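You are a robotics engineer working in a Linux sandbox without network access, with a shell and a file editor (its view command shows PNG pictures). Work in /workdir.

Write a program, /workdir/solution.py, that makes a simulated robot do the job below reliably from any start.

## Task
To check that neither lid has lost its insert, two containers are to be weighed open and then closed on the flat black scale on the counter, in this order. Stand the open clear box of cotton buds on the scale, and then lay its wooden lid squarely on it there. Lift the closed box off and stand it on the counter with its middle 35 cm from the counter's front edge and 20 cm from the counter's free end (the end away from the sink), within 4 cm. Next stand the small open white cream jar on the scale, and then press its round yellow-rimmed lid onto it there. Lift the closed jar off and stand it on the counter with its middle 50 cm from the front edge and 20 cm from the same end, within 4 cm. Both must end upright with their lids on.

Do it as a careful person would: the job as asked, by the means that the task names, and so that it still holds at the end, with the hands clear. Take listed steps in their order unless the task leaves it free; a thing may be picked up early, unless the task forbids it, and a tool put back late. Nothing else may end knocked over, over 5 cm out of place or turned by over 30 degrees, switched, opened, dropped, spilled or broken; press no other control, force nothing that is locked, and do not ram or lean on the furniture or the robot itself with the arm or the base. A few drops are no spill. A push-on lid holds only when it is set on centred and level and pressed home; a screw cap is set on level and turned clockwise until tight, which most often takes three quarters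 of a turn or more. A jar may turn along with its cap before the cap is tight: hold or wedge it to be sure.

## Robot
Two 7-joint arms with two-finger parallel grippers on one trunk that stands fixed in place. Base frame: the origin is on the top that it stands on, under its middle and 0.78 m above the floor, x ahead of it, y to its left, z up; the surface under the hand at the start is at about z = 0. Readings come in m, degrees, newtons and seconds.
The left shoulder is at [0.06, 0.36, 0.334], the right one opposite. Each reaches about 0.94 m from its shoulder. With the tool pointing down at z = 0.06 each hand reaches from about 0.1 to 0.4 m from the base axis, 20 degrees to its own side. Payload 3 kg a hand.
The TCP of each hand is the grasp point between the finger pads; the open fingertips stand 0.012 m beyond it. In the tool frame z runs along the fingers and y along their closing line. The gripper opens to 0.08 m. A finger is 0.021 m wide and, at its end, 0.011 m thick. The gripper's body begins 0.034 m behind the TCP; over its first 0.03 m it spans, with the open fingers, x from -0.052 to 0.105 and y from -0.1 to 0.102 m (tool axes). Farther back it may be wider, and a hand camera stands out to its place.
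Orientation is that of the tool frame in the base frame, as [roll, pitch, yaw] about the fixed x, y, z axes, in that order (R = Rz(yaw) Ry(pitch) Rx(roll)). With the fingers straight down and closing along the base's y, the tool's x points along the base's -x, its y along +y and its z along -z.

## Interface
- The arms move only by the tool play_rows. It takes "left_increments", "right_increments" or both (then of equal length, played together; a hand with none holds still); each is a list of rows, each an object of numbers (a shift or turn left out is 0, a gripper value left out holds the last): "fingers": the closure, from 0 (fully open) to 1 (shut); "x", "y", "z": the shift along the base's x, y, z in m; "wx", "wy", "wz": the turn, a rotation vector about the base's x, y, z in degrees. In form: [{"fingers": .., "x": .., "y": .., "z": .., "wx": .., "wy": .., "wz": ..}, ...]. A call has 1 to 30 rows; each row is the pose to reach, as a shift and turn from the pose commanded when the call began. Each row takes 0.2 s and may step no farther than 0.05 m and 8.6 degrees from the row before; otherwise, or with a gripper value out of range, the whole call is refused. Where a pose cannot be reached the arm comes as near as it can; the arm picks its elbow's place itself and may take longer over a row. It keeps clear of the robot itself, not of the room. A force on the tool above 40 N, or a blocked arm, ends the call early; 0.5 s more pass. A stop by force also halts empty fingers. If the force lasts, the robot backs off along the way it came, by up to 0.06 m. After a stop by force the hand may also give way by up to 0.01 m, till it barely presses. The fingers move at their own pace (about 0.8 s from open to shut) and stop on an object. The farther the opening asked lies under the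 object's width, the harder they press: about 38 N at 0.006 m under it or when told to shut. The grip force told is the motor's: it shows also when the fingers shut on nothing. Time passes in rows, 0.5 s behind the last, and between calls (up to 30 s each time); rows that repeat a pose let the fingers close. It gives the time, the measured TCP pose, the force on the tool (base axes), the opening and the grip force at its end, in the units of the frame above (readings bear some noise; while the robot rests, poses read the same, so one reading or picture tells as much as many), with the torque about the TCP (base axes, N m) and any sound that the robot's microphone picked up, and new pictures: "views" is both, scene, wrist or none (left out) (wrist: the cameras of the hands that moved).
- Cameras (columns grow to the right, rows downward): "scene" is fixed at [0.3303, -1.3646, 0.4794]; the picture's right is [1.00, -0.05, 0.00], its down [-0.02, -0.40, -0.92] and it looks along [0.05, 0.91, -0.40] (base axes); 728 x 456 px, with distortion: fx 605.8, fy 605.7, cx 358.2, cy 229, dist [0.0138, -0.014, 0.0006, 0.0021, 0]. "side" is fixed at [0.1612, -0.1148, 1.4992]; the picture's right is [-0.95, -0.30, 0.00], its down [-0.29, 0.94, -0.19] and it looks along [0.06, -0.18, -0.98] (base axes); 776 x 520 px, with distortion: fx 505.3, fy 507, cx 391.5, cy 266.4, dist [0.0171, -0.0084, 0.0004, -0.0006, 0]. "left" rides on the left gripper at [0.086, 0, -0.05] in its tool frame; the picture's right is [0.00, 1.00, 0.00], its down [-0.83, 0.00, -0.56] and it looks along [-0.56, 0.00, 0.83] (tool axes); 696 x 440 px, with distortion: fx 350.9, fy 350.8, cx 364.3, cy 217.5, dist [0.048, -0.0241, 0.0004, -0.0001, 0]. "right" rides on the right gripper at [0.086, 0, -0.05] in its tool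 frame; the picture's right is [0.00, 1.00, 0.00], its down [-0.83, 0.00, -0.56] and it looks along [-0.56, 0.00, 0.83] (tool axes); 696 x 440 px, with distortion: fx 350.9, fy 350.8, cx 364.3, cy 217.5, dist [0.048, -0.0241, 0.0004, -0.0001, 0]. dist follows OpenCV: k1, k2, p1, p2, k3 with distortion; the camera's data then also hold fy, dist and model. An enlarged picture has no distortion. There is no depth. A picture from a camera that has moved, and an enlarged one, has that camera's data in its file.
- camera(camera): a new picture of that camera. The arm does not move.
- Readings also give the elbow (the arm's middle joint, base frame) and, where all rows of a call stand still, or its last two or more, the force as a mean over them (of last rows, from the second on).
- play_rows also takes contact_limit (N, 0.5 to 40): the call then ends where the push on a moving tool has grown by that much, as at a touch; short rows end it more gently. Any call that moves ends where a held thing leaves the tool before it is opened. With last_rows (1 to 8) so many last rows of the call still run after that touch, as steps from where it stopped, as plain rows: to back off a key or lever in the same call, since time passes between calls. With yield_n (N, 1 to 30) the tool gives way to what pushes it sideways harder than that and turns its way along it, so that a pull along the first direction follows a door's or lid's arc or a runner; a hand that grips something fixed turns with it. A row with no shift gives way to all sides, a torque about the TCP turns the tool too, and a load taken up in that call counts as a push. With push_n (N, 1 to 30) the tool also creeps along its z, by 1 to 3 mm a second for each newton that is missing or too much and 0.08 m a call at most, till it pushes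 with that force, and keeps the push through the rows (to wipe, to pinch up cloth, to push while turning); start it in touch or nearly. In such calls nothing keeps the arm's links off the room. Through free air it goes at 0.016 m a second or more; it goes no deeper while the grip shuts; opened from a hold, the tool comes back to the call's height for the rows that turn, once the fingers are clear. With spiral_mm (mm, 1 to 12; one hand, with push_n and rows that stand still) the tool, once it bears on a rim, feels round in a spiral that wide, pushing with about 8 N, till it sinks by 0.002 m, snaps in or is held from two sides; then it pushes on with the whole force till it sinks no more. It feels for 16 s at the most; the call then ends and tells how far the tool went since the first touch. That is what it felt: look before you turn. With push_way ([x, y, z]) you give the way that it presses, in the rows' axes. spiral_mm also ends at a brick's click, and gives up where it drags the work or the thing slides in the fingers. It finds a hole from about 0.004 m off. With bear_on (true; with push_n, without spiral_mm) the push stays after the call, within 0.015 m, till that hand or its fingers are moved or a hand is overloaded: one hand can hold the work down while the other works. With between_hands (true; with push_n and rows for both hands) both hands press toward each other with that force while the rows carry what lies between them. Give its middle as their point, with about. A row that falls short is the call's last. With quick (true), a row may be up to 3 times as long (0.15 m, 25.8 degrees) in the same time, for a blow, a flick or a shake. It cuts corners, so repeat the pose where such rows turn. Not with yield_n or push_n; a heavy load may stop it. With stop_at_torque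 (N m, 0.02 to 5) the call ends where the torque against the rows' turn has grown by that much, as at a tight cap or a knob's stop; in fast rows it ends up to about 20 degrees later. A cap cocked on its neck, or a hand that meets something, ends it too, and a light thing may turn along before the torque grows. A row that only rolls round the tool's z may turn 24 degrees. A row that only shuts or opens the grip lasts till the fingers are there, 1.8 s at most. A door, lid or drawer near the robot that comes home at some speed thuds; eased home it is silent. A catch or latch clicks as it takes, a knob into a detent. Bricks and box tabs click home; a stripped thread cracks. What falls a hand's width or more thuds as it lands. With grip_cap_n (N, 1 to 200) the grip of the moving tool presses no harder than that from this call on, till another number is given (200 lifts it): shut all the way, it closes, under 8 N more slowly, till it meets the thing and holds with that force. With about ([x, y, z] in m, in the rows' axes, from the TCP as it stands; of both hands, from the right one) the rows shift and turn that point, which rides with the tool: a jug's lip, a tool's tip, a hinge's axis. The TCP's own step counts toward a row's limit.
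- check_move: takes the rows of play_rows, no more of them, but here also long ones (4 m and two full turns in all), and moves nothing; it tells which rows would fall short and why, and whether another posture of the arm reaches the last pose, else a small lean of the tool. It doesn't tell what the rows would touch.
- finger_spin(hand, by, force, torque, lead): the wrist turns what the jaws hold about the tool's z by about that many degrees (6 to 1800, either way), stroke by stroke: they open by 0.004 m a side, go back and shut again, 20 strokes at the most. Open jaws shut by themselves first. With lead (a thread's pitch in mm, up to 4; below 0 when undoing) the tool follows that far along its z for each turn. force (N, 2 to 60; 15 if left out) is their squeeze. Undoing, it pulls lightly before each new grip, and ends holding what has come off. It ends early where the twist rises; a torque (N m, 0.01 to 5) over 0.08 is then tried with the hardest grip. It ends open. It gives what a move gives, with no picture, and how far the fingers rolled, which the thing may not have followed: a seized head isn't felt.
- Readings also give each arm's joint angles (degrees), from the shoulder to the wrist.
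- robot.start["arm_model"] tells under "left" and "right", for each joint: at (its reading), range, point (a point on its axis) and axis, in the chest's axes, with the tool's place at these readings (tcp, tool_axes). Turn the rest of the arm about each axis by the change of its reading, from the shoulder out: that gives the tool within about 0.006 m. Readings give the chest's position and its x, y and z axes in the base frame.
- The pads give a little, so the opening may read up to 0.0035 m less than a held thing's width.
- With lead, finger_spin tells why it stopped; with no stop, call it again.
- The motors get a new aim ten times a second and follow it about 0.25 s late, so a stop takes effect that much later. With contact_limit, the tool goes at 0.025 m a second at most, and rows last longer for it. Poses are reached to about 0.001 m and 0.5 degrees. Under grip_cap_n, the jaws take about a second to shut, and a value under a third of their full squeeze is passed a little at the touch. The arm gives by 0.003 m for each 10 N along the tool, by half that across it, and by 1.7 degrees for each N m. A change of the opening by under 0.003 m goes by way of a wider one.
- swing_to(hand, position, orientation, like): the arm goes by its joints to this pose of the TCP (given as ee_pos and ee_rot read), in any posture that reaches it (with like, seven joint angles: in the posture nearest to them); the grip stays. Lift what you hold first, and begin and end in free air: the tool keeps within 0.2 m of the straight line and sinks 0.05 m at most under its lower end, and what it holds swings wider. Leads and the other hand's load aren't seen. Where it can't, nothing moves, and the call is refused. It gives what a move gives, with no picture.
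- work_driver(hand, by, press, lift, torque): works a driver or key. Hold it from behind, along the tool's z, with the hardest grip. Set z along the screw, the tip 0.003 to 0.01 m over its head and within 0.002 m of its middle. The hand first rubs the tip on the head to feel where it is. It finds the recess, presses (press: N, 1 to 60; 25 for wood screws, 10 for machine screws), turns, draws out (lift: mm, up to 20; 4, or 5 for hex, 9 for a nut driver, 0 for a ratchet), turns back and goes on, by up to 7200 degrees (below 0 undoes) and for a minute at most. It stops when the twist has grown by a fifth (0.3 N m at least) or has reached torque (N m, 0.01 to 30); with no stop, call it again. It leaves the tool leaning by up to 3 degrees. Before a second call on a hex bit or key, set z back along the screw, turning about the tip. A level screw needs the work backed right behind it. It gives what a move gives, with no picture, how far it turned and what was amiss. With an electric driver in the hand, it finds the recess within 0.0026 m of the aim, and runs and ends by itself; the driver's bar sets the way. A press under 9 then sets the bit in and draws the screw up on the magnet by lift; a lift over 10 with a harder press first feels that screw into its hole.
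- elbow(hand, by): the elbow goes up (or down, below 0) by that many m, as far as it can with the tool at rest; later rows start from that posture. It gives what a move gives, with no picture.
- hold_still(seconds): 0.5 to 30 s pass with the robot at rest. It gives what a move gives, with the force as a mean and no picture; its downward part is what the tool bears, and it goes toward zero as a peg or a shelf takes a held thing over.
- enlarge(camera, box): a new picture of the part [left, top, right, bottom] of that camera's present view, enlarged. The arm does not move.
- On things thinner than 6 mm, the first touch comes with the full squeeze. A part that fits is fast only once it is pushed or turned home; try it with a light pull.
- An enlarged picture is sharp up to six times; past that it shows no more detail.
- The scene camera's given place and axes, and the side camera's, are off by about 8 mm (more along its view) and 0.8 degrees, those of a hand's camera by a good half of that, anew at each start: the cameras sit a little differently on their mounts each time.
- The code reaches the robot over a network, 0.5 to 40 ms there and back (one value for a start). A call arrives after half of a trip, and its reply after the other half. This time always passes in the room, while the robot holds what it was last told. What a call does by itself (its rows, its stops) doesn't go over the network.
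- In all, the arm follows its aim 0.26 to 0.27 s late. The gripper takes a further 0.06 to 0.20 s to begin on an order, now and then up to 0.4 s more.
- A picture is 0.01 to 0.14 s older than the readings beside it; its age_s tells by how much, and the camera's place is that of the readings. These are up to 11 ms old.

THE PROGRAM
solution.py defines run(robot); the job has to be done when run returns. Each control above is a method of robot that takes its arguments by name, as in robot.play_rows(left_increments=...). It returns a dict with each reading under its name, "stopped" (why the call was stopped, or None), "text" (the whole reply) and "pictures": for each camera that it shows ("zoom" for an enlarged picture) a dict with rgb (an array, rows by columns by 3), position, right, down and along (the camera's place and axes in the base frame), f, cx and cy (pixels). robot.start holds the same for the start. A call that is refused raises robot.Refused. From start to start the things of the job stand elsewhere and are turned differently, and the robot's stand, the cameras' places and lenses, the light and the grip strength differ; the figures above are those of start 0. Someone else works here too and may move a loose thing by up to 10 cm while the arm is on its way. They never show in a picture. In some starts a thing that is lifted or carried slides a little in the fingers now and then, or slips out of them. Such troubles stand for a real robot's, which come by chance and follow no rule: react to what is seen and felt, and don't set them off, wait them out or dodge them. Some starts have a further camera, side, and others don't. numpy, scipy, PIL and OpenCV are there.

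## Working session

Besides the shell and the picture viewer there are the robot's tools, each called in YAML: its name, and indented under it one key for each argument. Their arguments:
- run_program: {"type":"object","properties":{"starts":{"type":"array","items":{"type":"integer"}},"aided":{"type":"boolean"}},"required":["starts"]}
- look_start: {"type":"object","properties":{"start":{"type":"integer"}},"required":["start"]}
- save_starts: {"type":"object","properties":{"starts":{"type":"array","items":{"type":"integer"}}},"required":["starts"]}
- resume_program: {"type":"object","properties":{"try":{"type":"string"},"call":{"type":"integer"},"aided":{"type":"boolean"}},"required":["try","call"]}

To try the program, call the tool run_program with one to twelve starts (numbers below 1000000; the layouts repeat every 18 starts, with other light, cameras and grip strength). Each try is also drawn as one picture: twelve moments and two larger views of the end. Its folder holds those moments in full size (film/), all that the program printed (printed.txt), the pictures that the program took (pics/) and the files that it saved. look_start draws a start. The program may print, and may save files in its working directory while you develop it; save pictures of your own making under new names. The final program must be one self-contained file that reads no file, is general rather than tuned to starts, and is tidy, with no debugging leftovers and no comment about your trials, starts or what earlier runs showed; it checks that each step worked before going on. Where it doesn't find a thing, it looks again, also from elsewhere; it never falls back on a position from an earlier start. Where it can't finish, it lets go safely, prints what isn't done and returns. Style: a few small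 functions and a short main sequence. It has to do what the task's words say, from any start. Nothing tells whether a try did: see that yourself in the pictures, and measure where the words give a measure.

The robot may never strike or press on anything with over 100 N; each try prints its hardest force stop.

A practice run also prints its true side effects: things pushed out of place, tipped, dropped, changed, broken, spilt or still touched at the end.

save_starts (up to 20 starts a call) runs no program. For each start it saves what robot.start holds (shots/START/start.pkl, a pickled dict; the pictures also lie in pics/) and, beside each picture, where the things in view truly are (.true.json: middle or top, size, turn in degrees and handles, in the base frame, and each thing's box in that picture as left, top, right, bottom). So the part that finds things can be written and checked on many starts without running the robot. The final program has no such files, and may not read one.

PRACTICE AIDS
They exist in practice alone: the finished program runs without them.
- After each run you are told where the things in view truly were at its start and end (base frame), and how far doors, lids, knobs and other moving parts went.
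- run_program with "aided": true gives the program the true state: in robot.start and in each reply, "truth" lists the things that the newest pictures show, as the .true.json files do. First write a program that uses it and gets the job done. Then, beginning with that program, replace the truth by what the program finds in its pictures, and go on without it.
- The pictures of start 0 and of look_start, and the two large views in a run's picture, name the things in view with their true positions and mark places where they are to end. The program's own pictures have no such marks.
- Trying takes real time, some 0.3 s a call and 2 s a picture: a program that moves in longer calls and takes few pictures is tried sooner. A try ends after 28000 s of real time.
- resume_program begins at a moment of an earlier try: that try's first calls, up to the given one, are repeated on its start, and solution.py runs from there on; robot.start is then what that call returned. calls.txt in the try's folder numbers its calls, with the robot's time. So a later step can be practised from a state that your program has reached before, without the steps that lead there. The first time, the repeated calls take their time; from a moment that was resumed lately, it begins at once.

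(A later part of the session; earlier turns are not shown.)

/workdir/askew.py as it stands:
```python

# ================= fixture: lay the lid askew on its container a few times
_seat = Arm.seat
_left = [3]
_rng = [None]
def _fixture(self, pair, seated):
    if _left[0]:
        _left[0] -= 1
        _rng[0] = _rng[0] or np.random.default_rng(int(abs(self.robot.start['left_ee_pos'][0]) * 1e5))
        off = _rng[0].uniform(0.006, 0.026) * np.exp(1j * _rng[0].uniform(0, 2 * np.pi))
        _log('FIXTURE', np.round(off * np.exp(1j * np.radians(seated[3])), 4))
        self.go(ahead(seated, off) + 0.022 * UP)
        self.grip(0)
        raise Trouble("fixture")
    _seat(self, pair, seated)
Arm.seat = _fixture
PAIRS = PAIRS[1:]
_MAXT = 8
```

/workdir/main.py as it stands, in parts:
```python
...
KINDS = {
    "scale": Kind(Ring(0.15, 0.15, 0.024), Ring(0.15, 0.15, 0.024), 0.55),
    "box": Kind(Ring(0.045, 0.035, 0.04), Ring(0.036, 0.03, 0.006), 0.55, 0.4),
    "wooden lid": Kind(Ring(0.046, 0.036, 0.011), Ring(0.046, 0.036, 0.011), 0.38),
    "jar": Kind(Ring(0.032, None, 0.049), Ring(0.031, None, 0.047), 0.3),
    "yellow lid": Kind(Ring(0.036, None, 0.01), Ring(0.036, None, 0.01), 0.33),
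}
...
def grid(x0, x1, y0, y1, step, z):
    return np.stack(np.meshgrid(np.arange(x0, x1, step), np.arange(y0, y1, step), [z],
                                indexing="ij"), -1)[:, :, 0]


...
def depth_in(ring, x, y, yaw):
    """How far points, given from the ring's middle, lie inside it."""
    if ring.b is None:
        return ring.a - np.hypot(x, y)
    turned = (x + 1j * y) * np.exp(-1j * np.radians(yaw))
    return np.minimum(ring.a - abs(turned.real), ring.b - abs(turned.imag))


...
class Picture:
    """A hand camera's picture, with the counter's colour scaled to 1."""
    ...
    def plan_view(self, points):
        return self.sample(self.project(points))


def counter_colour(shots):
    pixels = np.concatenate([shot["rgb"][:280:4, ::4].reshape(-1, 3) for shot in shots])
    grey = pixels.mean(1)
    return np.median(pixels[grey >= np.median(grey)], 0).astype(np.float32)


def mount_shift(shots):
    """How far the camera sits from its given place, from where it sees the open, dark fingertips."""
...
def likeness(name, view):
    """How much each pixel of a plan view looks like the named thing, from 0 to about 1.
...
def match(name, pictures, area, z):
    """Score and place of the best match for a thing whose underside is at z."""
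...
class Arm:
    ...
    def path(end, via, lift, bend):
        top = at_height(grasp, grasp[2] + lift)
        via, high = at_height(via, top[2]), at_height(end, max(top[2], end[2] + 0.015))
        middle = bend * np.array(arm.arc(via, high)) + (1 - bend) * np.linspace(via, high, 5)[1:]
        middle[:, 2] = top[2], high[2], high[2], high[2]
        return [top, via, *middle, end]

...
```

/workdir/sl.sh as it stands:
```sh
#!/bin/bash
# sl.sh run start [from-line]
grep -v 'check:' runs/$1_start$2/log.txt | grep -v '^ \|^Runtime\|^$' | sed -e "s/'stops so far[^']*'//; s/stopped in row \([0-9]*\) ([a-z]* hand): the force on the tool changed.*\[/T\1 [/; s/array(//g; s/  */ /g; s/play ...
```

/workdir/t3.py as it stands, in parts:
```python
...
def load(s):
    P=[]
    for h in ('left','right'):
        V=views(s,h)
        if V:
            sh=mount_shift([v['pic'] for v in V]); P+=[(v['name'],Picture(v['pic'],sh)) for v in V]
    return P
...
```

```bash
cd /workdir && cat > t38.py <<'E'
import glob,json,sys,numpy as np,cv2,warnings,os
warnings.simplefilter('ignore')
import main as M
def surveys(d):
    """groups of survey shots"""
    out=[];cur=[];last=-99
    for f in sorted(glob.glob(d+'/pics/*.json')):
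        n=int(os.path.basename(f)[:3]); 
        if n==0: continue
        j=json.load(open(f)); 
        if not(0.5<j['position'][2]<0.565) or abs(j['right'][1])<0.99: continue
        j={k:np.array(v) if isinstance(v,list) else v for k,v in j.items()}; j['f_']=f; j['hand']=f.split('_')[-1][:-5]
        if n-last>6 and cur: out.append(cur); cur=[]
        cur.append(j); last=n
    if cur: out.append(cur)
    return [s for s in out if len(s)>8]
def pictures(s):
    P=[]
    for h in('left','right'):
        shots=[dict(j,rgb=cv2.imread(j['f_'][:-4]+'png')[...,::-1]) for j in s if j['hand']==h]
        if len(shots)<4: continue
        w,sh=M.counter_colour(shots),M.mount_shift(shots)
        P+=[M.Picture(x,w,sh) for x in shots]
    return P
def top2(name,P,area,z):
    mark=M.KINDS[name].mark; step=0.002; band=0.012
    points=M.grid(*area,step,z+mark.z)
    cue=np.nanmean([M.likeness(name,p.plan_view(points)) for p in P],0)
    reach=int((np.hypot(mark.a,mark.b or 0)+2*band)/step); x,y=np.mgrid[-reach:reach+1,-reach:reach+1]*step
    S=[]
    for yaw in range(-90,90,6) if mark.b else [0]:
        depth=M.depth_in(mark,x,y,yaw); inside=(depth>0)&(depth<(0.011 if name=='yellow lid' else 1)); border=(depth>-band)&~inside
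        S.append(cv2.filter2D(np.nan_to_num(cue).astype(np.float32),-1,inside/inside.sum()-border/border.sum()))
    S=np.max(S,0); i=np.unravel_index(S.argmax(),S.shape); p=points[i]
    S2=S*(np.linalg.norm(points-p,axis=-1)>0.09); j=np.unravel_index(S2.argmax(),S.shape)
    return f"{S[i]:.2f} next {S2[j]:.2f} {points[j][:2].round(2)}"
if __name__=='__main__':
  for d in sys.argv[1:]:
    s=surveys(d)[0]; P=pictures(s); ys=M.match('scale',P,(0.1,0.5,-0.9,0.3),0)[1][1]
    area=(-0.065,0.7,ys-0.5,ys+0.7)
    print(d[5:],*(n[:3]+' '+' / '.join(top2(n,P,area,z) for z in(0.012,0.055)) for n in('yellow lid','wooden lid')),flush=True)
E
(python3 t38.py runs/044_start30[0-5] runs/043_start23[1-4] > /tmp/a.txt &) ; python3 t38.py runs/044_start30[6-9] runs/044_start31? runs/043_start23[5-7] runs/043_start245 > /tmp/b.txt; sleep 5; cat /tmp/a.txt /tmp/b.txt
```

```text
044_start300 yel 0.52 next 0.12 [0.29 0.39] / 0.19 next 0.06 [0.29 0.36] woo 0.72 next 0.16 [ 0.51 -0.06] / 0.36 next 0.11 [ 0.66 -0.19]
044_start301 yel 0.64 next 0.14 [0.28 0.39] / 0.21 next 0.06 [0.29 0.36] woo 0.79 next 0.15 [ 0.51 -0.05] / 0.47 next 0.15 [ 0.66 -0.17]
044_start302 yel 0.53 next 0.13 [0.29 0.24] / 0.17 next 0.06 [0.3  0.22] woo 0.72 next 0.18 [ 0.51 -0.15] / 0.37 next 0.13 [ 0.5  -0.15]
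044_start303 yel 0.54 next 0.11 [0.29 0.39] / 0.17 next 0.05 [0.29 0.37] woo 0.73 next 0.22 [ 0.51 -0.06] / 0.43 next 0.14 [ 0.49 -0.07]
044_start304 yel 0.52 next 0.13 [0.28 0.39] / 0.15 next 0.06 [0.29 0.36] woo 0.75 next 0.27 [ 0.5  -0.06] / 0.40 next 0.18 [ 0.49 -0.05]
044_start305 yel 0.48 next 0.12 [0.29 0.25] / 0.15 next 0.05 [0.29 0.27] woo 0.72 next 0.24 [ 0.51 -0.15] / 0.37 next 0.16 [ 0.5  -0.15]
043_start231 yel 0.37 next 0.10 [0.28 0.4 ] / 0.18 next 0.05 [0.28 0.36] woo 0.63 next 0.26 [ 0.51 -0.06] / 0.40 next 0.17 [ 0.49 -0.06]
043_start232 yel 0.54 next 0.12 [0.29 0.34] / 0.21 next 0.06 [0.29 0.31] woo 0.69 next 0.17 [ 0.51 -0.06] / 0.41 next 0.17 [ 0.66 -0.18]
043_start233 yel 0.54 next 0.13 [0.28 0.29] / 0.16 next 0.05 [0.29 0.22] woo 0.72 next 0.16 [ 0.51 -0.16] / 0.38 next 0.12 [ 0.66 -0.29]
043_start234 yel 0.58 next 0.10 [ 0.29 -0.21] / 0.15 next 0.02 [ 0.29 -0.24] woo 0.76 next 0.23 [ 0.51 -0.65] / 0.40 next 0.15 [ 0.5  -0.65]
044_start306 yel 0.59 next 0.11 [ 0.29 -0.26] / 0.16 next 0.03 [ 0.29 -0.23] woo 0.77 next 0.16 [ 0.51 -0.65] / 0.40 next 0.15 [ 0.66 -0.79]
044_start307 yel 0.51 next 0.10 [0.28 0.39] / 0.20 next 0.04 [0.29 0.31] woo 0.74 next 0.16 [ 0.51 -0.06] / 0.48 next 0.12 [ 0.49 -0.07]
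044_start308 yel 0.45 next 0.10 [0.28 0.3 ] / 0.14 next 0.04 [0.29 0.27] woo 0.75 next 0.19 [ 0.5  -0.15] / 0.47 next 0.13 [ 0.49 -0.15]
044_start309 yel 0.58 next 0.10 [ 0.29 -0.35] / 0.20 next 0.04 [ 0.29 -0.32] woo 0.77 next 0.13 [ 0.51 -0.75] / 0.41 next 0.12 [ 0.66 -0.89]
044_start310 yel 0.48 next 0.13 [0.28 0.35] / 0.15 next 0.06 [0.29 0.27] woo 0.73 next 0.25 [ 0.51 -0.1 ] / 0.40 next 0.15 [ 0.49 -0.1 ]
044_start311 yel 0.59 next 0.12 [0.29 0.34] / 0.17 next 0.05 [0.3  0.27] woo 0.79 next 0.15 [ 0.51 -0.11] / 0.49 next 0.11 [ 0.66 -0.24]
043_start235 yel 0.66 next 0.13 [0.28 0.4 ] / 0.19 next 0.06 [0.28 0.37] woo 0.83 next 0.17 [ 0.51 -0.06] / 0.53 next 0.12 [ 0.49 -0.06]
043_start236 yel 0.48 next 0.11 [0.28 0.29] / 0.17 next 0.05 [0.29 0.26] woo 0.75 next 0.21 [ 0.51 -0.16] / 0.48 next 0.14 [ 0.49 -0.16]
043_start237 yel 0.57 next 0.10 [ 0.29 -0.36] / 0.19 next 0.03 [ 0.29 -0.33] woo 0.77 next 0.17 [ 0.51 -0.75] / 0.42 next 0.12 [ 0.49 -0.75]
043_start245 yel 0.58 next 0.13 [0.28 0.29] / 0.17 next 0.05 [0.29 0.27] woo 0.78 next 0.14 [ 0.51 -0.16] / 0.48 next 0.11 [ 0.66 -0.29]
```

```bash
cd /workdir && sed -i 's/Ring(0.036, None, 0.01), 0.33),/Ring(0.036, None, 0.01), 0.24),/' main.py && grep -n '0.24),' main.py && sed -e 's/PAIRS = PAIRS\[1:\]/PAIRS = PAIRS[:1]/; s/uniform(0.006, 0.026)/uniform(0.008, 0.05)/; s/_MAXT = 8/_MAXT = 8/' askew.py > askew_box.py && cat main.py shim.py askew_box.py > solution.py
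```

```text
27:    "yellow lid": Kind(Ring(0.036, None, 0.01), Ring(0.036, None, 0.01), 0.24),
```

run_program:
  starts: [300,301,303,308,309]
  aided: true

```text
start 300: the program ran to its end; ended at 1415 s after 559 calls; force stops 5, the hardest at 40 N; side effects: none; picture: runs/047_start300/film.png
truly, at the start (base frame, m): cotton bud box middle [0.458, 0.214, 0.02], turned 2.0 degrees; bathroom scale pan top [0.27, 0.028, 0.024], turned 0.0 degrees; cotton bud box lid middle [0.557, 0.047, 0.006], turned 151.0 degrees; bathroom counter top [0.32, 0.385, 0.0], turned 0.0 degrees; body butter jar middle [0.04, 0.215, 0.025], turned -102.0 degrees; lid middle [0.61, 0.31, 0.202], turned -90.0 degrees; conditioner bottle flip lid middle [0.61, -0.16, 0.2], turned to -0.0 degrees (shut 0.0, open 150.0); mouthwash bottle middle [0.61, 0.31, 0.107], turned -90.0 degrees; conditioner bottle middle [0.61, -0.16, 0.097], turned -90.0 degrees; toothpaste tube middle [0.63, 0.45, 0.083], turned -90.0 degrees; tumbler middle [0.5, 0.4, 0.046], turned -90.0 degrees; cotton bud middle [0.457, 0.24, 0.006], turned 2.0 degrees; cotton bud middle [0.459, 0.229, 0.006], turned 3.0 degrees; cotton bud middle [0.455, 0.234, 0.006], turned 2.0 degrees; cotton bud middle [0.458, 0.223, 0.006], turned 3.0 degrees; soap pump middle [0.414, 0.52, 0.165], slid to -0.0 (shut 0.0, open 0.016)
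truly, at the end (base frame, m): cotton bud box middle [0.278, 0.01, 0.044], turned -16.0 degrees; bathroom scale pan top [0.27, 0.028, 0.024], turned 0.0 degrees; cotton bud box lid middle [0.294, -0.253, 0.006], turned 165.0 degrees; bathroom counter top [0.32, 0.385, 0.0], turned 0.0 degrees; body butter jar middle [0.04, 0.215, 0.025], turned -102.0 degrees; soap pump middle [0.414, 0.52, 0.165], slid to -0.0 (shut 0.0, open 0.016); lid middle [0.61, 0.31, 0.202], turned -90.0 degrees; soap pump collar middle [0.43, 0.52, 0.076], turned 0.0 degrees
truly, parts that move: conditioner bottle flip lid turns from 0 (shut) to 150 (open) degrees: -0 at the start, -0 to -0 on the way, -0 at the end; soap pump slides from 0 (shut) to 16 (open) mm: -0 at the start, -0 to -0 on the way, -0 at the end; tilting mirror glass turns from 0 (shut) to 40 (open) degrees: 0 at the start, 0 to 0 on the way, 0 at the end
Looking again: fixture.
Looking again: the box or its lid is not found.
Looking again: the left hand lost what it held.
Looking again: the wooden lid is not seen clearly.
Looking again: the wooden lid is not seen clearly.
Looking again: the wooden lid is not seen clearly.
Looking again: the wooden lid is not seen clearly.
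Looking again: fixture.
CRASH ')
                         ^^^^^^^^^^^^^^^^^^^^^^^^^^^^^^^^^^^^^^^
RuntimeError: too many troubles

start 301: the program ran to its end; ended at 1005 s after 438 calls; force stops 0; side effects: none; picture: runs/047_start301/film.png
truly, at the start (base frame, m): cotton bud box middle [0.494, 0.19, 0.02], turned -153.0 degrees; bathroom scale pan top [0.27, 0.028, 0.024], turned 0.0 degrees; cotton bud box lid middle [0.489, 0.067, 0.006], turned 14.0 degrees; bathroom counter top [0.32, 0.385, 0.0], turned 0.0 degrees; body butter jar middle [-0.014, 0.14, 0.025], turned -138.0 degrees; lid middle [0.61, 0.31, 0.202], turned -90.0 degrees; conditioner bottle flip lid middle [0.61, -0.16, 0.2], turned to -0.0 degrees (shut 0.0, open 150.0); mouthwash bottle middle [0.61, 0.31, 0.107], turned -90.0 degrees; conditioner bottle middle [0.61, -0.16, 0.097], turned -90.0 degrees; succulent middle [0.635, -0.36, 0.053], turned -90.0 degrees; cotton bud middle [0.489, 0.204, 0.006], turned -153.0 degrees; cotton bud middle [0.497, 0.188, 0.006], turned -153.0 degrees; cotton bud middle [0.49, 0.198, 0.006], turned -154.0 degrees; cotton bud middle [0.498, 0.182, 0.006], turned -153.0 degrees; cotton bud middle [0.491, 0.192, 0.006], turned -154.0 degrees; cotton bud middle [0.505, 0.173, 0.006], turned -154.0 degrees
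truly, at the end (base frame, m): cotton bud box middle [0.288, -0.248, 0.02], turned 105.0 degrees; bathroom scale pan top [0.27, 0.028, 0.024], turned 0.0 degrees; cotton bud box lid middle [0.29, -0.249, 0.042], turned -75.0 degrees; bathroom counter top [0.32, 0.385, 0.0], turned 0.0 degrees; body butter jar middle [-0.014, 0.14, 0.025], turned -138.0 degrees; soap pump middle [0.414, 0.52, 0.165], slid to -0.0 (shut 0.0, open 0.016); lid middle [0.61, 0.31, 0.202], turned -90.0 degrees; soap pump collar middle [0.43, 0.52, 0.076], turned 0.0 degrees
truly, parts that move: conditioner bottle flip lid turns from 0 (shut) to 150 (open) degrees: -0 at the start, -0 to -0 on the way, -0 at the end; soap pump slides from 0 (shut) to 16 (open) mm: -0 at the start, -0 to -0 on the way, -0 at the end; tilting mirror glass turns from 0 (shut) to 40 (open) degrees: 0 at the start, 0 to 0 on the way, 0 at the end; right upper drawer slides from 0 (shut) to 410 (open) mm: 0 at the start, 0 to 0 on the way, 0 at the end; counter cupboard door turns from 0 (shut) to 105 (open) degrees: 0 at the start, 0 to 0 on the way, 0 at the end
Looking again: fixture.
Looking again: the box or its lid is not found.
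Looking again: fixture.
Looking again: the box or its lid is not found.
Looking again: fixture.
Looking again: no hand has a free way to move the wooden lid.
Looking again: the box or its lid is not found.
Both containers were weighed open and closed, and stand shut at their places.

start 303: the program ran to its end; ended at 800 s after 322 calls; force stops 0; side effects: none; picture: runs/047_start303/film.png
truly, at the start (base frame, m): cotton bud box middle [0.475, 0.21, 0.02], turned 0.0 degrees; bathroom scale pan top [0.27, 0.028, 0.024], turned 0.0 degrees; cotton bud box lid middle [0.5, 0.054, 0.006], turned -39.0 degrees; bathroom counter top [0.32, 0.385, 0.0], turned 0.0 degrees; body butter jar middle [0.213, 0.217, 0.025], turned 116.0 degrees; lid middle [0.61, 0.31, 0.202], turned -90.0 degrees; conditioner bottle flip lid middle [0.61, -0.16, 0.2], turned to -0.0 degrees (shut 0.0, open 150.0); mouthwash bottle middle [0.61, 0.31, 0.107], turned -90.0 degrees; conditioner bottle middle [0.61, -0.16, 0.097], turned -90.0 degrees; toothpaste tube middle [0.63, 0.45, 0.083], turned -90.0 degrees; tumbler middle [0.5, 0.4, 0.046], turned -90.0 degrees; soap pump middle [0.414, 0.52, 0.165], slid to -0.0 (shut 0.0, open 0.016); soap pump collar middle [0.43, 0.52, 0.076], turned 0.0 degrees; cotton bud middle [0.475, 0.236, 0.006], turned 0.0 degrees; cotton bud middle [0.473, 0.23, 0.006], turned 0.0 degrees; cotton bud middle [0.477, 0.224, 0.006], turned 0.0 degrees
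truly, at the end (base frame, m): cotton bud box middle [0.271, 0.013, 0.044], turned -15.0 degrees; bathroom scale pan top [0.27, 0.028, 0.024], turned 0.0 degrees; cotton bud box lid middle [0.261, -0.018, 0.07], turned -15.0 degrees; bathroom counter top [0.32, 0.385, 0.0], turned 0.0 degrees; body butter jar middle [0.213, 0.217, 0.025], turned 116.0 degrees; soap pump middle [0.414, 0.52, 0.165], slid to -0.0 (shut 0.0, open 0.016); lid middle [0.61, 0.31, 0.202], turned -90.0 degrees; soap pump collar middle [0.43, 0.52, 0.076], turned 0.0 degrees
truly, parts that move: conditioner bottle flip lid turns from 0 (shut) to 150 (open) degrees: -0 at the start, -0 to -0 on the way, -0 at the end; soap pump slides from 0 (shut) to 16 (open) mm: -0 at the start, -0 to -0 on the way, -0 at the end; tilting mirror glass turns from 0 (shut) to 40 (open) degrees: 0 at the start, 0 to 0 on the way, 0 at the end
Looking again: the wooden lid is not in the fingers.
Looking again: fixture.
Looking again: the left hand did not arrive: out of reach.
Looking again: fixture.
Looking again: no hand has a free way to move the wooden lid.
Looking again: no hand has a free way to move the wooden lid.
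Looking again: no hand has a free way to move the wooden lid.
Looking again: no hand has a free way to move the wooden lid.
CRASH ')
                         ^^^^^^^^^^^^^^^^^^^^^^^^^^^^^^^^^^^^^^^
RuntimeError: too many troubles

start 308: the program ran to its end; ended at 3065 s after 1731 calls; force stops 0; side effects: none; picture: runs/047_start308/film.png
truly, at the start (base frame, m): cotton bud box middle [0.475, 0.11, 0.02], turned 0.0 degrees; bathroom scale pan top [0.27, -0.072, 0.024], turned 0.0 degrees; cotton bud box lid middle [0.643, -0.014, 0.006], turned -104.0 degrees; bathroom counter top [0.32, 0.285, 0.0], turned 0.0 degrees; body butter jar middle [0.173, 0.153, 0.025], turned 118.0 degrees; lid middle [0.61, 0.21, 0.202], turned -90.0 degrees; conditioner bottle flip lid middle [0.61, -0.26, 0.2], turned to -0.0 degrees (shut 0.0, open 150.0); mouthwash bottle middle [0.61, 0.21, 0.107], turned -90.0 degrees; conditioner bottle middle [0.61, -0.26, 0.097], turned -90.0 degrees; cotton bud middle [0.477, 0.124, 0.006], turned 0.0 degrees; cotton bud middle [0.477, 0.107, 0.006], turned 0.0 degrees; cotton bud middle [0.475, 0.119, 0.006], turned 0.0 degrees; cotton bud middle [0.475, 0.136, 0.006], turned 0.0 degrees; cotton bud middle [0.473, 0.13, 0.006], turned 0.0 degrees; cotton bud middle [0.473, 0.113, 0.006], turned 0.0 degrees; cotton bud middle [0.475, 0.101, 0.006], turned 0.0 degrees
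truly, at the end (base frame, m): cotton bud box middle [0.271, -0.089, 0.044], turned -30.0 degrees; bathroom scale pan top [0.27, -0.072, 0.024], turned 0.0 degrees; cotton bud box lid middle [0.272, -0.337, 0.006], turned -33.0 degrees; bathroom counter top [0.32, 0.285, 0.0], turned 0.0 degrees; body butter jar middle [0.173, 0.153, 0.025], turned 118.0 degrees; soap pump middle [0.414, 0.42, 0.165], slid to -0.0 (shut 0.0, open 0.016); soap pump collar middle [0.43, 0.42, 0.076], turned 0.0 degrees; conditioner bottle flip lid middle [0.61, -0.26, 0.2], turned to -0.0 degrees (shut 0.0, open 150.0); tilting mirror glass middle [0.6, 0.53, 0.19], turned to 0.0 degrees (shut 0.0, open 40.0); lid middle [0.61, 0.21, 0.202], turned -90.0 degrees; soap dispenser middle [0.43, 0.42, 0.068], turned 0.0 degrees
truly, parts that move: conditioner bottle flip lid turns from 0 (shut) to 150 (open) degrees: -0 at the start, -0 to -0 on the way, -0 at the end; soap pump slides from 0 (shut) to 16 (open) mm: -0 at the start, -0 to -0 on the way, -0 at the end; tilting mirror glass turns from 0 (shut) to 40 (open) degrees: 0 at the start, 0 to 0 on the way, 0 at the end
Looking again: fixture.
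Looking again: the box or its lid is not found.
Looking again: the box does not stay as it is put.
Looking again: the box does not stay as it is put.
Looking again: the wooden lid was not under the fingers.
Looking again: the box does not stay as it is put.
Looking again: the box does not stay as it is put.
Looking again: the box does not stay as it is put.
CRASH ')
                         ^^^^^^^^^^^^^^^^^^^^^^^^^^^^^^^^^^^^^^^
RuntimeError: too many troubles

start 309: the program ran to its end; ended at 621 s after 239 calls; force stops 0; side effects: none; picture: runs/047_start309/film.png
truly, at the start (base frame, m): cotton bud box middle [0.475, -0.49, 0.02], turned 0.0 degrees; bathroom scale pan top [0.27, -0.672, 0.024], turned 0.0 degrees; cotton bud box lid middle [0.631, -0.677, 0.006], turned 164.0 degrees; bathroom counter top [0.32, -0.315, 0.0], turned 0.0 degrees; body butter jar middle [0.111, -0.226, 0.025], turned -30.0 degrees; tilting mirror glass middle [0.6, -0.07, 0.19], turned to 0.0 degrees (shut 0.0, open 40.0); cotton bud middle [0.475, -0.516, 0.006], turned 0.0 degrees; cotton bud middle [0.473, -0.504, 0.006], turned 0.0 degrees; cotton bud middle [0.477, -0.51, 0.006], turned 0.0 degrees; cotton bud middle [0.475, -0.499, 0.006], turned 0.0 degrees; cotton bud middle [0.477, -0.493, 0.006], turned 0.0 degrees; cotton bud middle [0.473, -0.487, 0.006], turned 0.0 degrees; cotton bud middle [0.475, -0.481, 0.006], turned 0.0 degrees; cotton bud middle [0.477, -0.476, 0.006], turned 0.0 degrees; cotton bud middle [0.473, -0.47, 0.006], turned 0.0 degrees; lid middle [0.61, -0.39, 0.202], turned -90.0 degrees
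truly, at the end (base frame, m): cotton bud box middle [0.276, -0.69, 0.044], turned 45.0 degrees; bathroom scale pan top [0.27, -0.672, 0.024], turned 0.0 degrees; cotton bud box lid middle [0.314, -0.666, 0.07], turned -134.0 degrees; bathroom counter top [0.32, -0.315, 0.0], turned 0.0 degrees; body butter jar middle [0.111, -0.226, 0.025], turned -30.0 degrees; ceiling light switch middle [0.51, 0.509, 0.427], turned to 7.0 degrees (shut -7.0, open 7.0); fan switch middle [0.61, 0.509, 0.427], turned to -7.0 degrees (shut -7.0, open 7.0); hair dryer plug middle [0.51, 0.508, 0.17], turned 0.0 degrees; soap pump middle [0.414, -0.18, 0.165], slid to -0.0 (shut 0.0, open 0.016); lid middle [0.61, -0.39, 0.202], turned -90.0 degrees; worn brush head middle [0.6, 0.27, 0.202], turned 0.0 degrees; soap pump collar middle [0.43, -0.18, 0.076], turned 0.0 degrees
truly, parts that move: tilting mirror glass turns from 0 (shut) to 40 (open) degrees: 0 at the start, 0 to 0 on the way, 0 at the end; soap pump slides from 0 (shut) to 16 (open) mm: -0 at the start, -0 to -0 on the way, -0 at the end; hair dryer switch slides from 0 (shut) to 12 (open) mm: -0 at the start, -0 to -0 on the way, -0 at the end; ceiling light switch turns from -7 (shut) to 7 (open) degrees: 7 at the start, 7 to 7 on the way, 7 at the end; fan switch turns from -7 (shut) to 7 (open) degrees: -7 at the start, -7 to -7 on the way, -7 at the end; conditioner bottle flip lid turns from 0 (shut) to 150 (open) degrees: -0 at the start, -0 to -0 on the way, -0 at the end
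Looking again: fixture.
Looking again: the box or its lid is not found.
Looking again: the wooden lid is not in the fingers.
Looking again: fixture.
Looking again: no hand has a free way to move the wooden lid.
Looking again: no hand has a free way to move the wooden lid.
Looking again: no hand has a free way to move the wooden lid.
Looking again: no hand has a free way to move the wooden lid.
CRASH ')
                         ^^^^^^^^^^^^^^^^^^^^^^^^^^^^^^^^^^^^^^^
RuntimeError: too many troubles
```

```bash
cd /workdir && cp main.py solution.py; for s in 300 308; do echo == $s; W=210 ./sl.sh 047 $s | grep -v 'settle\| pr .*gap 0.0[0-9]* *$\|plan ' | awk '/FIXTURE/{f=1} f' | awk '!/ fit /{if(p!="")print p; p=""; print} / fit /{p=$0}' | sed "s/wall.*'sca'/sca/; s/, 'yel.*//; s/} \[.*//" | grep -v ' T[0-9]* *$' | head -62; done
```

```text
== 300
[61|136s] FIXTURE (0.0091+0.0165j)
[63|139s] TROUBLE fixture
[88|185s] detect box 20 0.40 [ -0.055 -0.24 0.012 -90. ]
[88|185s] survey [-0.058 -0.45 ] sca: [0.278, 0.008, 0.0, 0.0], 'woo': [0.292, 0.024, 0.06, -18.0]
[88|185s] move wooden lid
[91|213s] detect wooden lid 1 0.82 [ 0.292 0.024 0.0597 -18. ]
[91|213s] fit 16 wooden lid [ 0.288 0.0256 0.0646 -15.3 ] share 1.00 err [0. 0.6 0.6] yaw -0.3 tilt 0
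[91|213s] TILTED wooden lid
[94|220s] move wooden lid
[98|229s] detect wooden lid 1 0.88 [ 0.288 0.0256 0.0646 -18. ]
[98|229s] fit 18 wooden lid [ 0.2867 0.0258 0.0645 -15.3 ] share 1.00 err [-1.3 0.8 0.5] yaw -0.3 tilt 0
[98|229s] TILTED wooden lid
[110|243s] grip left 1 0.0709 25.0 [ 0.2872 0.0254 0.0803 -195.3 0.1 ]
[115|257s] detect wooden lid 1 0.92 [ 0.292 -0.25 0. -18. ]
[115|257s] fit 21 wooden lid [ 0.2913 -0.2505 0. -15.2 ] share 1.00 err [-1.7 0.5 0. ] yaw -0.2 tilt 0
[121|271s] TROUBLE the box or its lid is not found
[143|311s] survey [-0.058 -0.453] sca: [0.278, 0.008, 0.0, 0.0], 'woo': [0.298, -0.25, 0.0, -18.0], 'box': [0.281, 0.008, 0.024, -18.0]
[143|311s] put_lid_on box
[150|346s] detect box 1 1.19 [ 0.278 0.0075 0.024 -18. ]
[150|346s] fit 24 box [ 0.2783 0.0092 0.024 -15.2 ] share 0.76 err [0.3 0.2 0. ] yaw -0.2 tilt 0
[151|353s] detect wooden lid 1 0.94 [ 0.292 -0.25 0. -18. ]
[151|353s] fit 27 wooden lid [ 0.2934 -0.251 0. -15.1 ] share 1.00 err [0.4 0. 0. ] yaw -0.1 tilt 0
[160|366s] grip left 1 0.0709 25.4 [ 0.2936 -0.251 0.0163 -15. 0.6 ]
[161|369s] pr left [0.2835, -0.0228, 0.1005] F [0.1, 1.2, 0.3] gap 0.0085 stopped in row 15 (left hand): the held thing left the tool; the comma 
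[161|369s] TROUBLE the left hand lost what it held
[186|414s] survey [-0.058 -0.453] sca: [0.278, 0.008, 0.0, 0.0], 'woo': [0.282, -0.054, 0.06, -12.0], 'box': [0.281, 0.011, 0.024, -18.0]
[189|439s] grip left 1 0.0002 19.7 [ 0.3009 0.0168 0.156 -104.9997 -0.1 ]
[196|460s] nudged ('wooden lid', 'box')
[216|497s] survey [-0.058 -0.453] sca: [0.278, 0.008, 0.0, 0.0], 'woo': [0.276, -0.062, 0.024, -12.0], 'box': [0.281, 0.011, 0.024, -18.0]
[216|497s] put_lid_on box
[216|497s] drag wooden lid
[218|529s] detect wooden lid 1 0.91 [ 0.272 -0.062 0.024 -18. ]
[218|529s] fit 30 wooden lid [ 0.2713 -0.0631 0.024 -15.6 ] share 0.99 err [-0.7 -0.1 0. ] yaw 0.4 tilt 0
[219|532s] grip left 1 0.0 19.7 [ 0.2731 -0.0704 0.1233 -104.9003 0.2 ]
[223|539s] pr left [0.2697, -0.075, 0.0471] F [0.2, 0.0, -0.2] gap 0.0 stopped in row 3 (left hand): the force on the tool passed its limit a 
[226|543s] detect wooden lid 1 0.64 [ 0.2685 -0.076 0.024 0. ]
[226|543s] fit 32 wooden lid [ 0.272 -0.0642 0.0241 -15.7 ] share 0.49 err [-1. -0.2 0.1] yaw 0.3 tilt 0
[226|543s] TROUBLE the wooden lid is not seen clearly
[251|592s] survey [-0.058 -0.453] sca: [0.278, 0.008, 0.0, 0.0], 'woo': [0.278, -0.064, 0.024, -12.0], 'box': [0.281, 0.011, 0.024, -18.0]
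[254|626s] grip left 1 0.0001 19.6 [ 0.2972 0.0101 0.1523 -105. -0. ]
[261|646s] nudged ('wooden lid', 'box')
[283|687s] survey [-0.058 -0.453] sca: [0.278, 0.008, 0.0, 0.0], 'woo': [0.278, -0.064, 0.024, -12.0], 'box': [0.281, 0.011, 0.024, -18.0]
[283|687s] put_lid_on box
[283|687s] drag wooden lid
[285|719s] detect wooden lid 1 0.90 [ 0.272 -0.064 0.024 -18. ]
[285|719s] fit 35 wooden lid [ 0.2719 -0.0645 0.024 -15.8 ] share 0.99 err [-1.1 -0.5 0. ] yaw 0.2 tilt 0
[286|722s] grip left 1 0.0001 19.7 [ 0.2777 -0.0682 0.1231 -104.9 -0. ]
[290|730s] pr left [0.2726, -0.0754, 0.0467] F [0.8, -0.5, -0.5] gap 0.0001 stopped in row 3 (left hand): the force on the tool passed its limit a 
[293|734s] detect wooden lid 1 0.65 [ 0.272 -0.07 0.024 -18. ]
[293|734s] fit 37 wooden lid [ 0.2723 -0.0655 0.024 -15.9 ] share 0.50 err [-0.7 -0.5 -0. ] yaw 0.1 tilt 0
[293|734s] TROUBLE the wooden lid is not seen clearly
[318|782s] survey [-0.058 -0.453] sca: [0.278, 0.008, 0.0, 0.0], 'woo': [0.278, -0.066, 0.024, -18.0], 'box': [0.281, 0.011, 0.024, -18.0]
[321|814s] grip left 1 0.0002 19.5 [ 0.2979 0.0082 0.154 -105.3 -0. ]
[328|835s] nudged ('wooden lid', 'box')
[350|874s] survey [-0.058 -0.453] sca: [0.278, 0.008, 0.0, 0.0], 'woo': [0.278, -0.066, 0.024, -18.0], 'box': [0.281, 0.012, 0.024, -18.0]
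[350|874s] put_lid_on box
[350|874s] drag wooden lid
[352|904s] detect wooden lid 1 0.89 [ 0.272 -0.066 0.024 -18. ]
[352|904s] fit 40 wooden lid [ 0.272 -0.0655 0.024 -15.7 ] share 0.99 err [-1. -0.5 0. ] yaw 0.3 tilt 0
[353|907s] grip left 1 0.0 19.7 [ 0.2747 -0.074 0.1237 -105.2 -0. ]
[357|914s] pr left [0.2655, -0.078, 0.047] F [-0.9, -1.7, 1.6] gap 0.0018 stopped in row 3 (left hand): the force on the tool passed its limit a 
[360|919s] detect wooden lid 1 0.68 [ 0.268 -0.072 0.024 -12. ]
== 308
[76|178s] FIXTURE (0.0285-0.0357j)
[78|181s] TROUBLE fixture
[103|229s] detect box 20 0.53 [ 0.2685 -0.081 0.012 -30. ]
[103|229s] survey [-0.066 -0.546] sca: [0.27, -0.088, 0.0, 0.0], 'woo': [0.3, -0.12, 0.06, -30.0]
[103|229s] move wooden lid
[106|261s] detect wooden lid 1 0.87 [ 0.298 -0.122 0.0597 -30. ]
[106|261s] fit 21 wooden lid [ 0.2979 -0.1223 0.0638 -29.6 ] share 1.00 err [-1.1 1.7 -0.2] yaw 0.4 tilt 0
[106|261s] TILTED wooden lid
[109|268s] move wooden lid
[112|274s] detect wooden lid 1 0.95 [ 0.2979 -0.1223 0.0638 -30. ]
[112|274s] fit 23 wooden lid [ 0.2981 -0.1225 0.0636 -29.6 ] share 1.00 err [-0.9 1.5 -0.4] yaw 0.4 tilt 0
[112|274s] TILTED wooden lid
[122|288s] grip left 1 0.071 30.9 [ 0.2982 -0.1225 0.0797 -30. -0. ]
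[127|301s] detect wooden lid 1 0.95 [ 0.282 -0.344 0. -30. ]
[127|301s] fit 26 wooden lid [ 0.284 -0.3455 0. -29.6 ] share 0.99 err [-1. 1.5 0. ] yaw 0.4 tilt 0
[134|311s] TROUBLE the box or its lid is not found
[154|348s] survey [-0.069 -0.549] sca: [0.271, -0.088, 0.0, 0.0], 'woo': [0.283, -0.342, 0.0, -30.0], 'box': [0.27, -0.084, 0.024, -30.0]
[154|348s] put_lid_on box
[158|348s] drag wooden lid
[162|390s] detect wooden lid 1 0.92 [ 0.287 -0.344 0. -30. ]
[162|390s] fit 29 wooden lid [ 0.2847 -0.346 0. -29.6 ] share 0.99 err [-0.3 1. 0. ] yaw 0.4 tilt 0
[163|393s] grip left 1 0.0 24.0 [ 0.2864 -0.3313 0.0963 -135.1266 15.4 ]
[170|406s] detect wooden lid 1 0.94 [ 0.2524 -0.3356 0. -30. ]
[170|406s] fit 32 wooden lid [ 0.2501 -0.3373 0. -29.4 ] share 0.99 err [0.1 0.7 0. ] yaw 0.6 tilt 0
[176|419s] put_lid_on box
[182|419s] drag wooden lid
[186|430s] detect wooden lid 1 0.94 [ 0.2521 -0.3353 0. -30. ]
[186|430s] fit 35 wooden lid [ 0.2501 -0.3371 0. -29.4 ] share 0.86 err [0.1 0.9 0. ] yaw 0.6 tilt 0
[187|433s] grip left 1 0.0 21.3 [ 0.263 -0.3242 0.0974 -120.0261 15.1 ]
[194|446s] detect wooden lid 1 0.91 [ 0.2881 -0.3353 0. -30. ]
[194|446s] fit 38 wooden lid [ 0.2863 -0.3374 0. -29.6 ] share 0.93 err [0.3 0.6 0. ] yaw 0.4 tilt 0
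[200|457s] put_lid_on box
[204|457s] drag wooden lid
[208|468s] detect wooden lid 1 0.92 [ 0.2883 -0.3354 0. -30. ]
[208|468s] fit 41 wooden lid [ 0.2863 -0.3374 0. -29.8 ] share 0.99 err [0.3 0.6 0. ] yaw 0.2 tilt 0
[209|470s] grip left 1 0.0 24.2 [ 0.2902 -0.327 0.0968 -134.9259 15. ]
[216|483s] detect wooden lid 1 0.95 [ 0.2503 -0.3354 0. -30. ]
[216|483s] fit 44 wooden lid [ 0.2487 -0.3379 0. -29.6 ] share 0.97 err [-0.3 1.1 0. ] yaw 0.4 tilt 0
[222|495s] put_lid_on box
[228|495s] drag wooden lid
[232|507s] detect wooden lid 1 0.94 [ 0.2507 -0.3359 0. -30. ]
[232|507s] fit 47 wooden lid [ 0.2493 -0.3379 0. -29.6 ] share 0.97 err [0.3 1.1 0. ] yaw 0.4 tilt 0
[233|511s] grip left 1 0.0001 24.7 [ 0.2628 -0.3283 0.0984 -135.0257 14.9 ]
[240|523s] detect wooden lid 1 0.89 [ 0.2887 -0.3359 0. -30. ]
[240|523s] fit 50 wooden lid [ 0.2862 -0.3385 0. -29.4 ] share 0.99 err [0.2 0.5 0. ] yaw 0.6 tilt 0
[246|535s] put_lid_on box
[250|535s] drag wooden lid
[255|547s] detect wooden lid 1 0.92 [ 0.2882 -0.3365 0. -30. ]
[255|547s] fit 53 wooden lid [ 0.2858 -0.3383 0. -29.6 ] share 0.96 err [-0.2 0.7 0. ] yaw 0.4 tilt 0
[256|550s] grip left 1 0.0 15.6 [ 0.2905 -0.3284 0.0963 -134.9035 15.0003]
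[263|563s] detect wooden lid 1 0.95 [ 0.2502 -0.3365 0. -30. ]
[263|563s] fit 56 wooden lid [ 0.2495 -0.339 0. -29.8 ] share 0.97 err [-0.5 1. 0. ] yaw 0.2 tilt 0
[269|574s] put_lid_on box
[275|574s] drag wooden lid
[279|585s] detect wooden lid 1 0.93 [ 0.2515 -0.337 0. -30. ]
[279|585s] fit 59 wooden lid [ 0.2497 -0.3391 0. -29.4 ] share 0.97 err [-0.3 0.9 0. ] yaw 0.6 tilt 0
[280|588s] grip left 1 0.0001 23.8 [ 0.2654 -0.329 0.0966 -135.0524 15.2001]
[287|600s] detect wooden lid 1 0.88 [ 0.2895 -0.337 0. -30. ]
[287|600s] fit 62 wooden lid [ 0.2883 -0.3398 0. -29.6 ] share 0.98 err [-0.7 0.2 0. ] yaw 0.4 tilt 0
[293|612s] put_lid_on box
[297|612s] drag wooden lid
[302|623s] detect wooden lid 1 0.92 [ 0.2903 -0.3378 0. -30. ]
```

```bash
cd /workdir && grep -n -B7 -A2 'passed its limit' runs/047_start300/log.txt | grep -v 'check:\|fit \|detect' | cut -c1-330 | head -70; grep -h -B3 'passed its limit' runs/0[23]*/log.txt | cut -c1-300 | tail -30
```

```text
103-[219|532s]   grip left 1 0.0 19.7 [   0.2731   -0.0704    0.1233 -104.9003    0.2   ]
104-[221|537s]    play_rows left [0.2701, -0.0679, 0.0468] F [0.7, 1.5, 0.4] gap 0.0 stopped in row 19 (left hand): the force on the tool changed by as muc []
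105-[222|538s]    play_rows left [0.2701, -0.0679, 0.0468] F [-0.2, 0.2, 0.3] gap 0.0 stopped in row 2 (left hand): the force on the tool changed by as much []
106:[223|539s]    play_rows left [0.2697, -0.075, 0.0471] F [0.2, 0.0, -0.2] gap 0.0 stopped in row 3 (left hand): the force on the tool passed its limit a []
107-[225|542s]   grip left 0 0.0802 0.1 [   0.2544   -0.1268    0.1231 -105.       -0.1   ]
--
126-[286|722s]   grip left 1 0.0001 19.7 [   0.2777   -0.0682    0.1231 -104.9      -0.    ]
127-[288|728s]    play_rows left [0.2724, -0.0711, 0.0469] F [-0.9, 0.7, 0.2] gap 0.0001 stopped in row 18 (left hand): the force on the tool changed by as muc []
128-[289|729s]    play_rows left [0.2724, -0.0711, 0.0469] F [-0.3, 0.6, 0.0] gap 0.0001 stopped in row 2 (left hand): the force on the tool changed by as much []
129:[290|730s]    play_rows left [0.2726, -0.0754, 0.0467] F [0.8, -0.5, -0.5] gap 0.0001 stopped in row 3 (left hand): the force on the tool passed its limit a []
130-[292|733s]   grip left 0 0.08 0.0 [   0.27     -0.1306    0.1225 -104.8      -0.    ]
--
149-[353|907s]   grip left 1 0.0 19.7 [   0.2747   -0.074     0.1237 -105.2      -0.    ]
150-[355|912s]    play_rows left [0.2698, -0.0709, 0.0469] F [-1.3, 0.2, 1.5] gap 0.0 stopped in row 18 (left hand): the force on the tool changed by as muc []
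151-[356|913s]    play_rows left [0.2698, -0.0708, 0.0469] F [-0.8, 0.5, 0.1] gap 0.0 stopped in row 2 (left hand): the force on the tool changed by as much []
152:[357|914s]    play_rows left [0.2655, -0.078, 0.047] F [-0.9, -1.7, 1.6] gap 0.0018 stopped in row 3 (left hand): the force on the tool passed its limit a []
153-[359|918s]   grip left 0 0.08 0.1 [   0.2412   -0.121     0.1229 -105.1      -0.    ]
--
172-[416|1076s]   grip left 1 0.0 18.7 [   0.2759   -0.0721    0.1234 -105.0993    0.2   ]
173-[418|1081s]    play_rows left [0.2693, -0.0722, 0.0469] F [0.4, 0.2, 0.9] gap 0.0 stopped in row 18 (left hand): the force on the tool changed by as muc []
174-[419|1082s]    play_rows left [0.2693, -0.0722, 0.0469] F [0.6, 0.5, 1.7] gap 0.0 stopped in row 2 (left hand): the force on the tool changed by as much []
175:[420|1083s]    play_rows left [0.2678, -0.0779, 0.0472] F [-0.2, 0.4, -0.5] gap 0.0 stopped in row 3 (left hand): the force on the tool passed its limit a []
176-[422|1086s]   grip left 0 0.0799 0.0 [   0.2547   -0.1286    0.1221 -105.1002   -0.1   ]
--
198-[436|1122s]   grip left 1 0.0 18.2 [   0.2704   -0.0731    0.123  -104.7      -0.    ]
199-[438|1128s]    play_rows left [0.2661, -0.0733, 0.0472] F [-0.2, 0.3, 0.8] gap 0.0 stopped in row 18 (left hand): the force on the tool changed by as muc []
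200-[439|1129s]    play_rows left [0.2665, -0.0732, 0.0469] F [1.1, 0.2, 0.4] gap 0.0 stopped in row 3 (left hand): the force on the tool changed by as much []
201:[440|1130s]    play_rows left [0.2645, -0.08, 0.0471] F [0.5, 0.1, 1.6] gap 0.0 stopped in row 3 (left hand): the force on the tool passed its limit a []
202-[442|1133s]   grip left 0 0.08 0.1 [   0.2541   -0.1321    0.1238 -105.0002   -0.1   ]
[222|549s]    play_rows right [0.4102, -0.2851, 0.034] F [0.9, -0.9, 0.8] gap 0.0 stopped in row 2 (right hand): the force on the tool changed by as muc []
[223|550s]    play_rows right [0.4088, -0.2849, 0.0334] F [-0.4, -0.7, -0.7] gap 0.0 stopped in row 2 (right hand): the force on the tool changed by as muc []
[224|552s]    play_rows right [0.4081, -0.283, 0.0228] F [0.6, -0.2, 1.1] gap 0.0 stopped in row 7 (right hand): the force on the tool changed by as muc []
[225|556s]    play_rows right [0.4282, -0.3584, 0.023] F [0.2, 0.1, 1.0] gap 0.0 stopped in row 14 (right hand): the force on the tool passed its limit []
--
[211|462s]   grip right 1 0.0 24.7 [ 0.4455 -0.3542  0.0982 15.2003 -0.1   ]
[213|468s]    play_rows right [0.4437, -0.3536, 0.0231] F [-0.1, -0.5, 0.2] gap 0.0 stopped in row 18 (right hand): the force on the tool changed by as mu []
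[214|469s]    play_rows right [0.444, -0.3541, 0.0231] F [-0.3, 0.2, 0.5] gap 0.0 stopped in row 3 (right hand): the force on the tool changed by as muc []
[215|470s]    play_rows right [0.4553, -0.3542, 0.0229] F [-0.5, 0.8, 3.3] gap 0.0 stopped in row 4 (right hand): the force on the tool passed its limit  []
--
[43|88s]   fit 7 box [ 0.2746 -0.6923  0.024  45.8   ] share 0.69 
[43|88s]   fit 8 box [ 0.2746 -0.6923  0.024  45.8   ] share 0.72 
[43|88s]   fit 9 box [ 0.2746 -0.6923  0.024  45.8   ] share 0.72 
[44|92s]    play_rows right [0.6345, -0.6799, 0.2841] F [-0.5, 0.6, 0.1] gap 0.0798 stopped in row 19 (right hand): the force on the tool passed its limit []
[44|92s] TROUBLE the right hand did not arrive: stopped in row 19 (right hand): the force on the tool passed its limit at 40 N (the readings are from after the stop); the commanded pose is now the measured one
--
[276|579s]    play_rows right [0.2865, 0.0095, 0.0752] F [-0.1, -0.7, 0.8] gap 0.0796  []
[280|582s]   settle [-0.  -0.  -0.4] [  0.2859   0.0091   0.0753 165.8979   0.6   ]
[281|584s]   grip right 1 0.0707 44.3 [  0.2859   0.0091   0.0753 165.899    0.6   ]
[283|595s]    play_rows right [0.4344, -0.2457, 0.0232] F [-0.5, 0.2, 0.7] gap 0.0509 stopped in row 18 (right hand): the force on the tool passed its limit []
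[284|596s]    play_rows right [0.4346, -0.2463, 0.0228] F [-0.2, -0.1, 1.7] gap 0.0 stopped in row 2 (right hand): the force on the tool passed its limit  []
```

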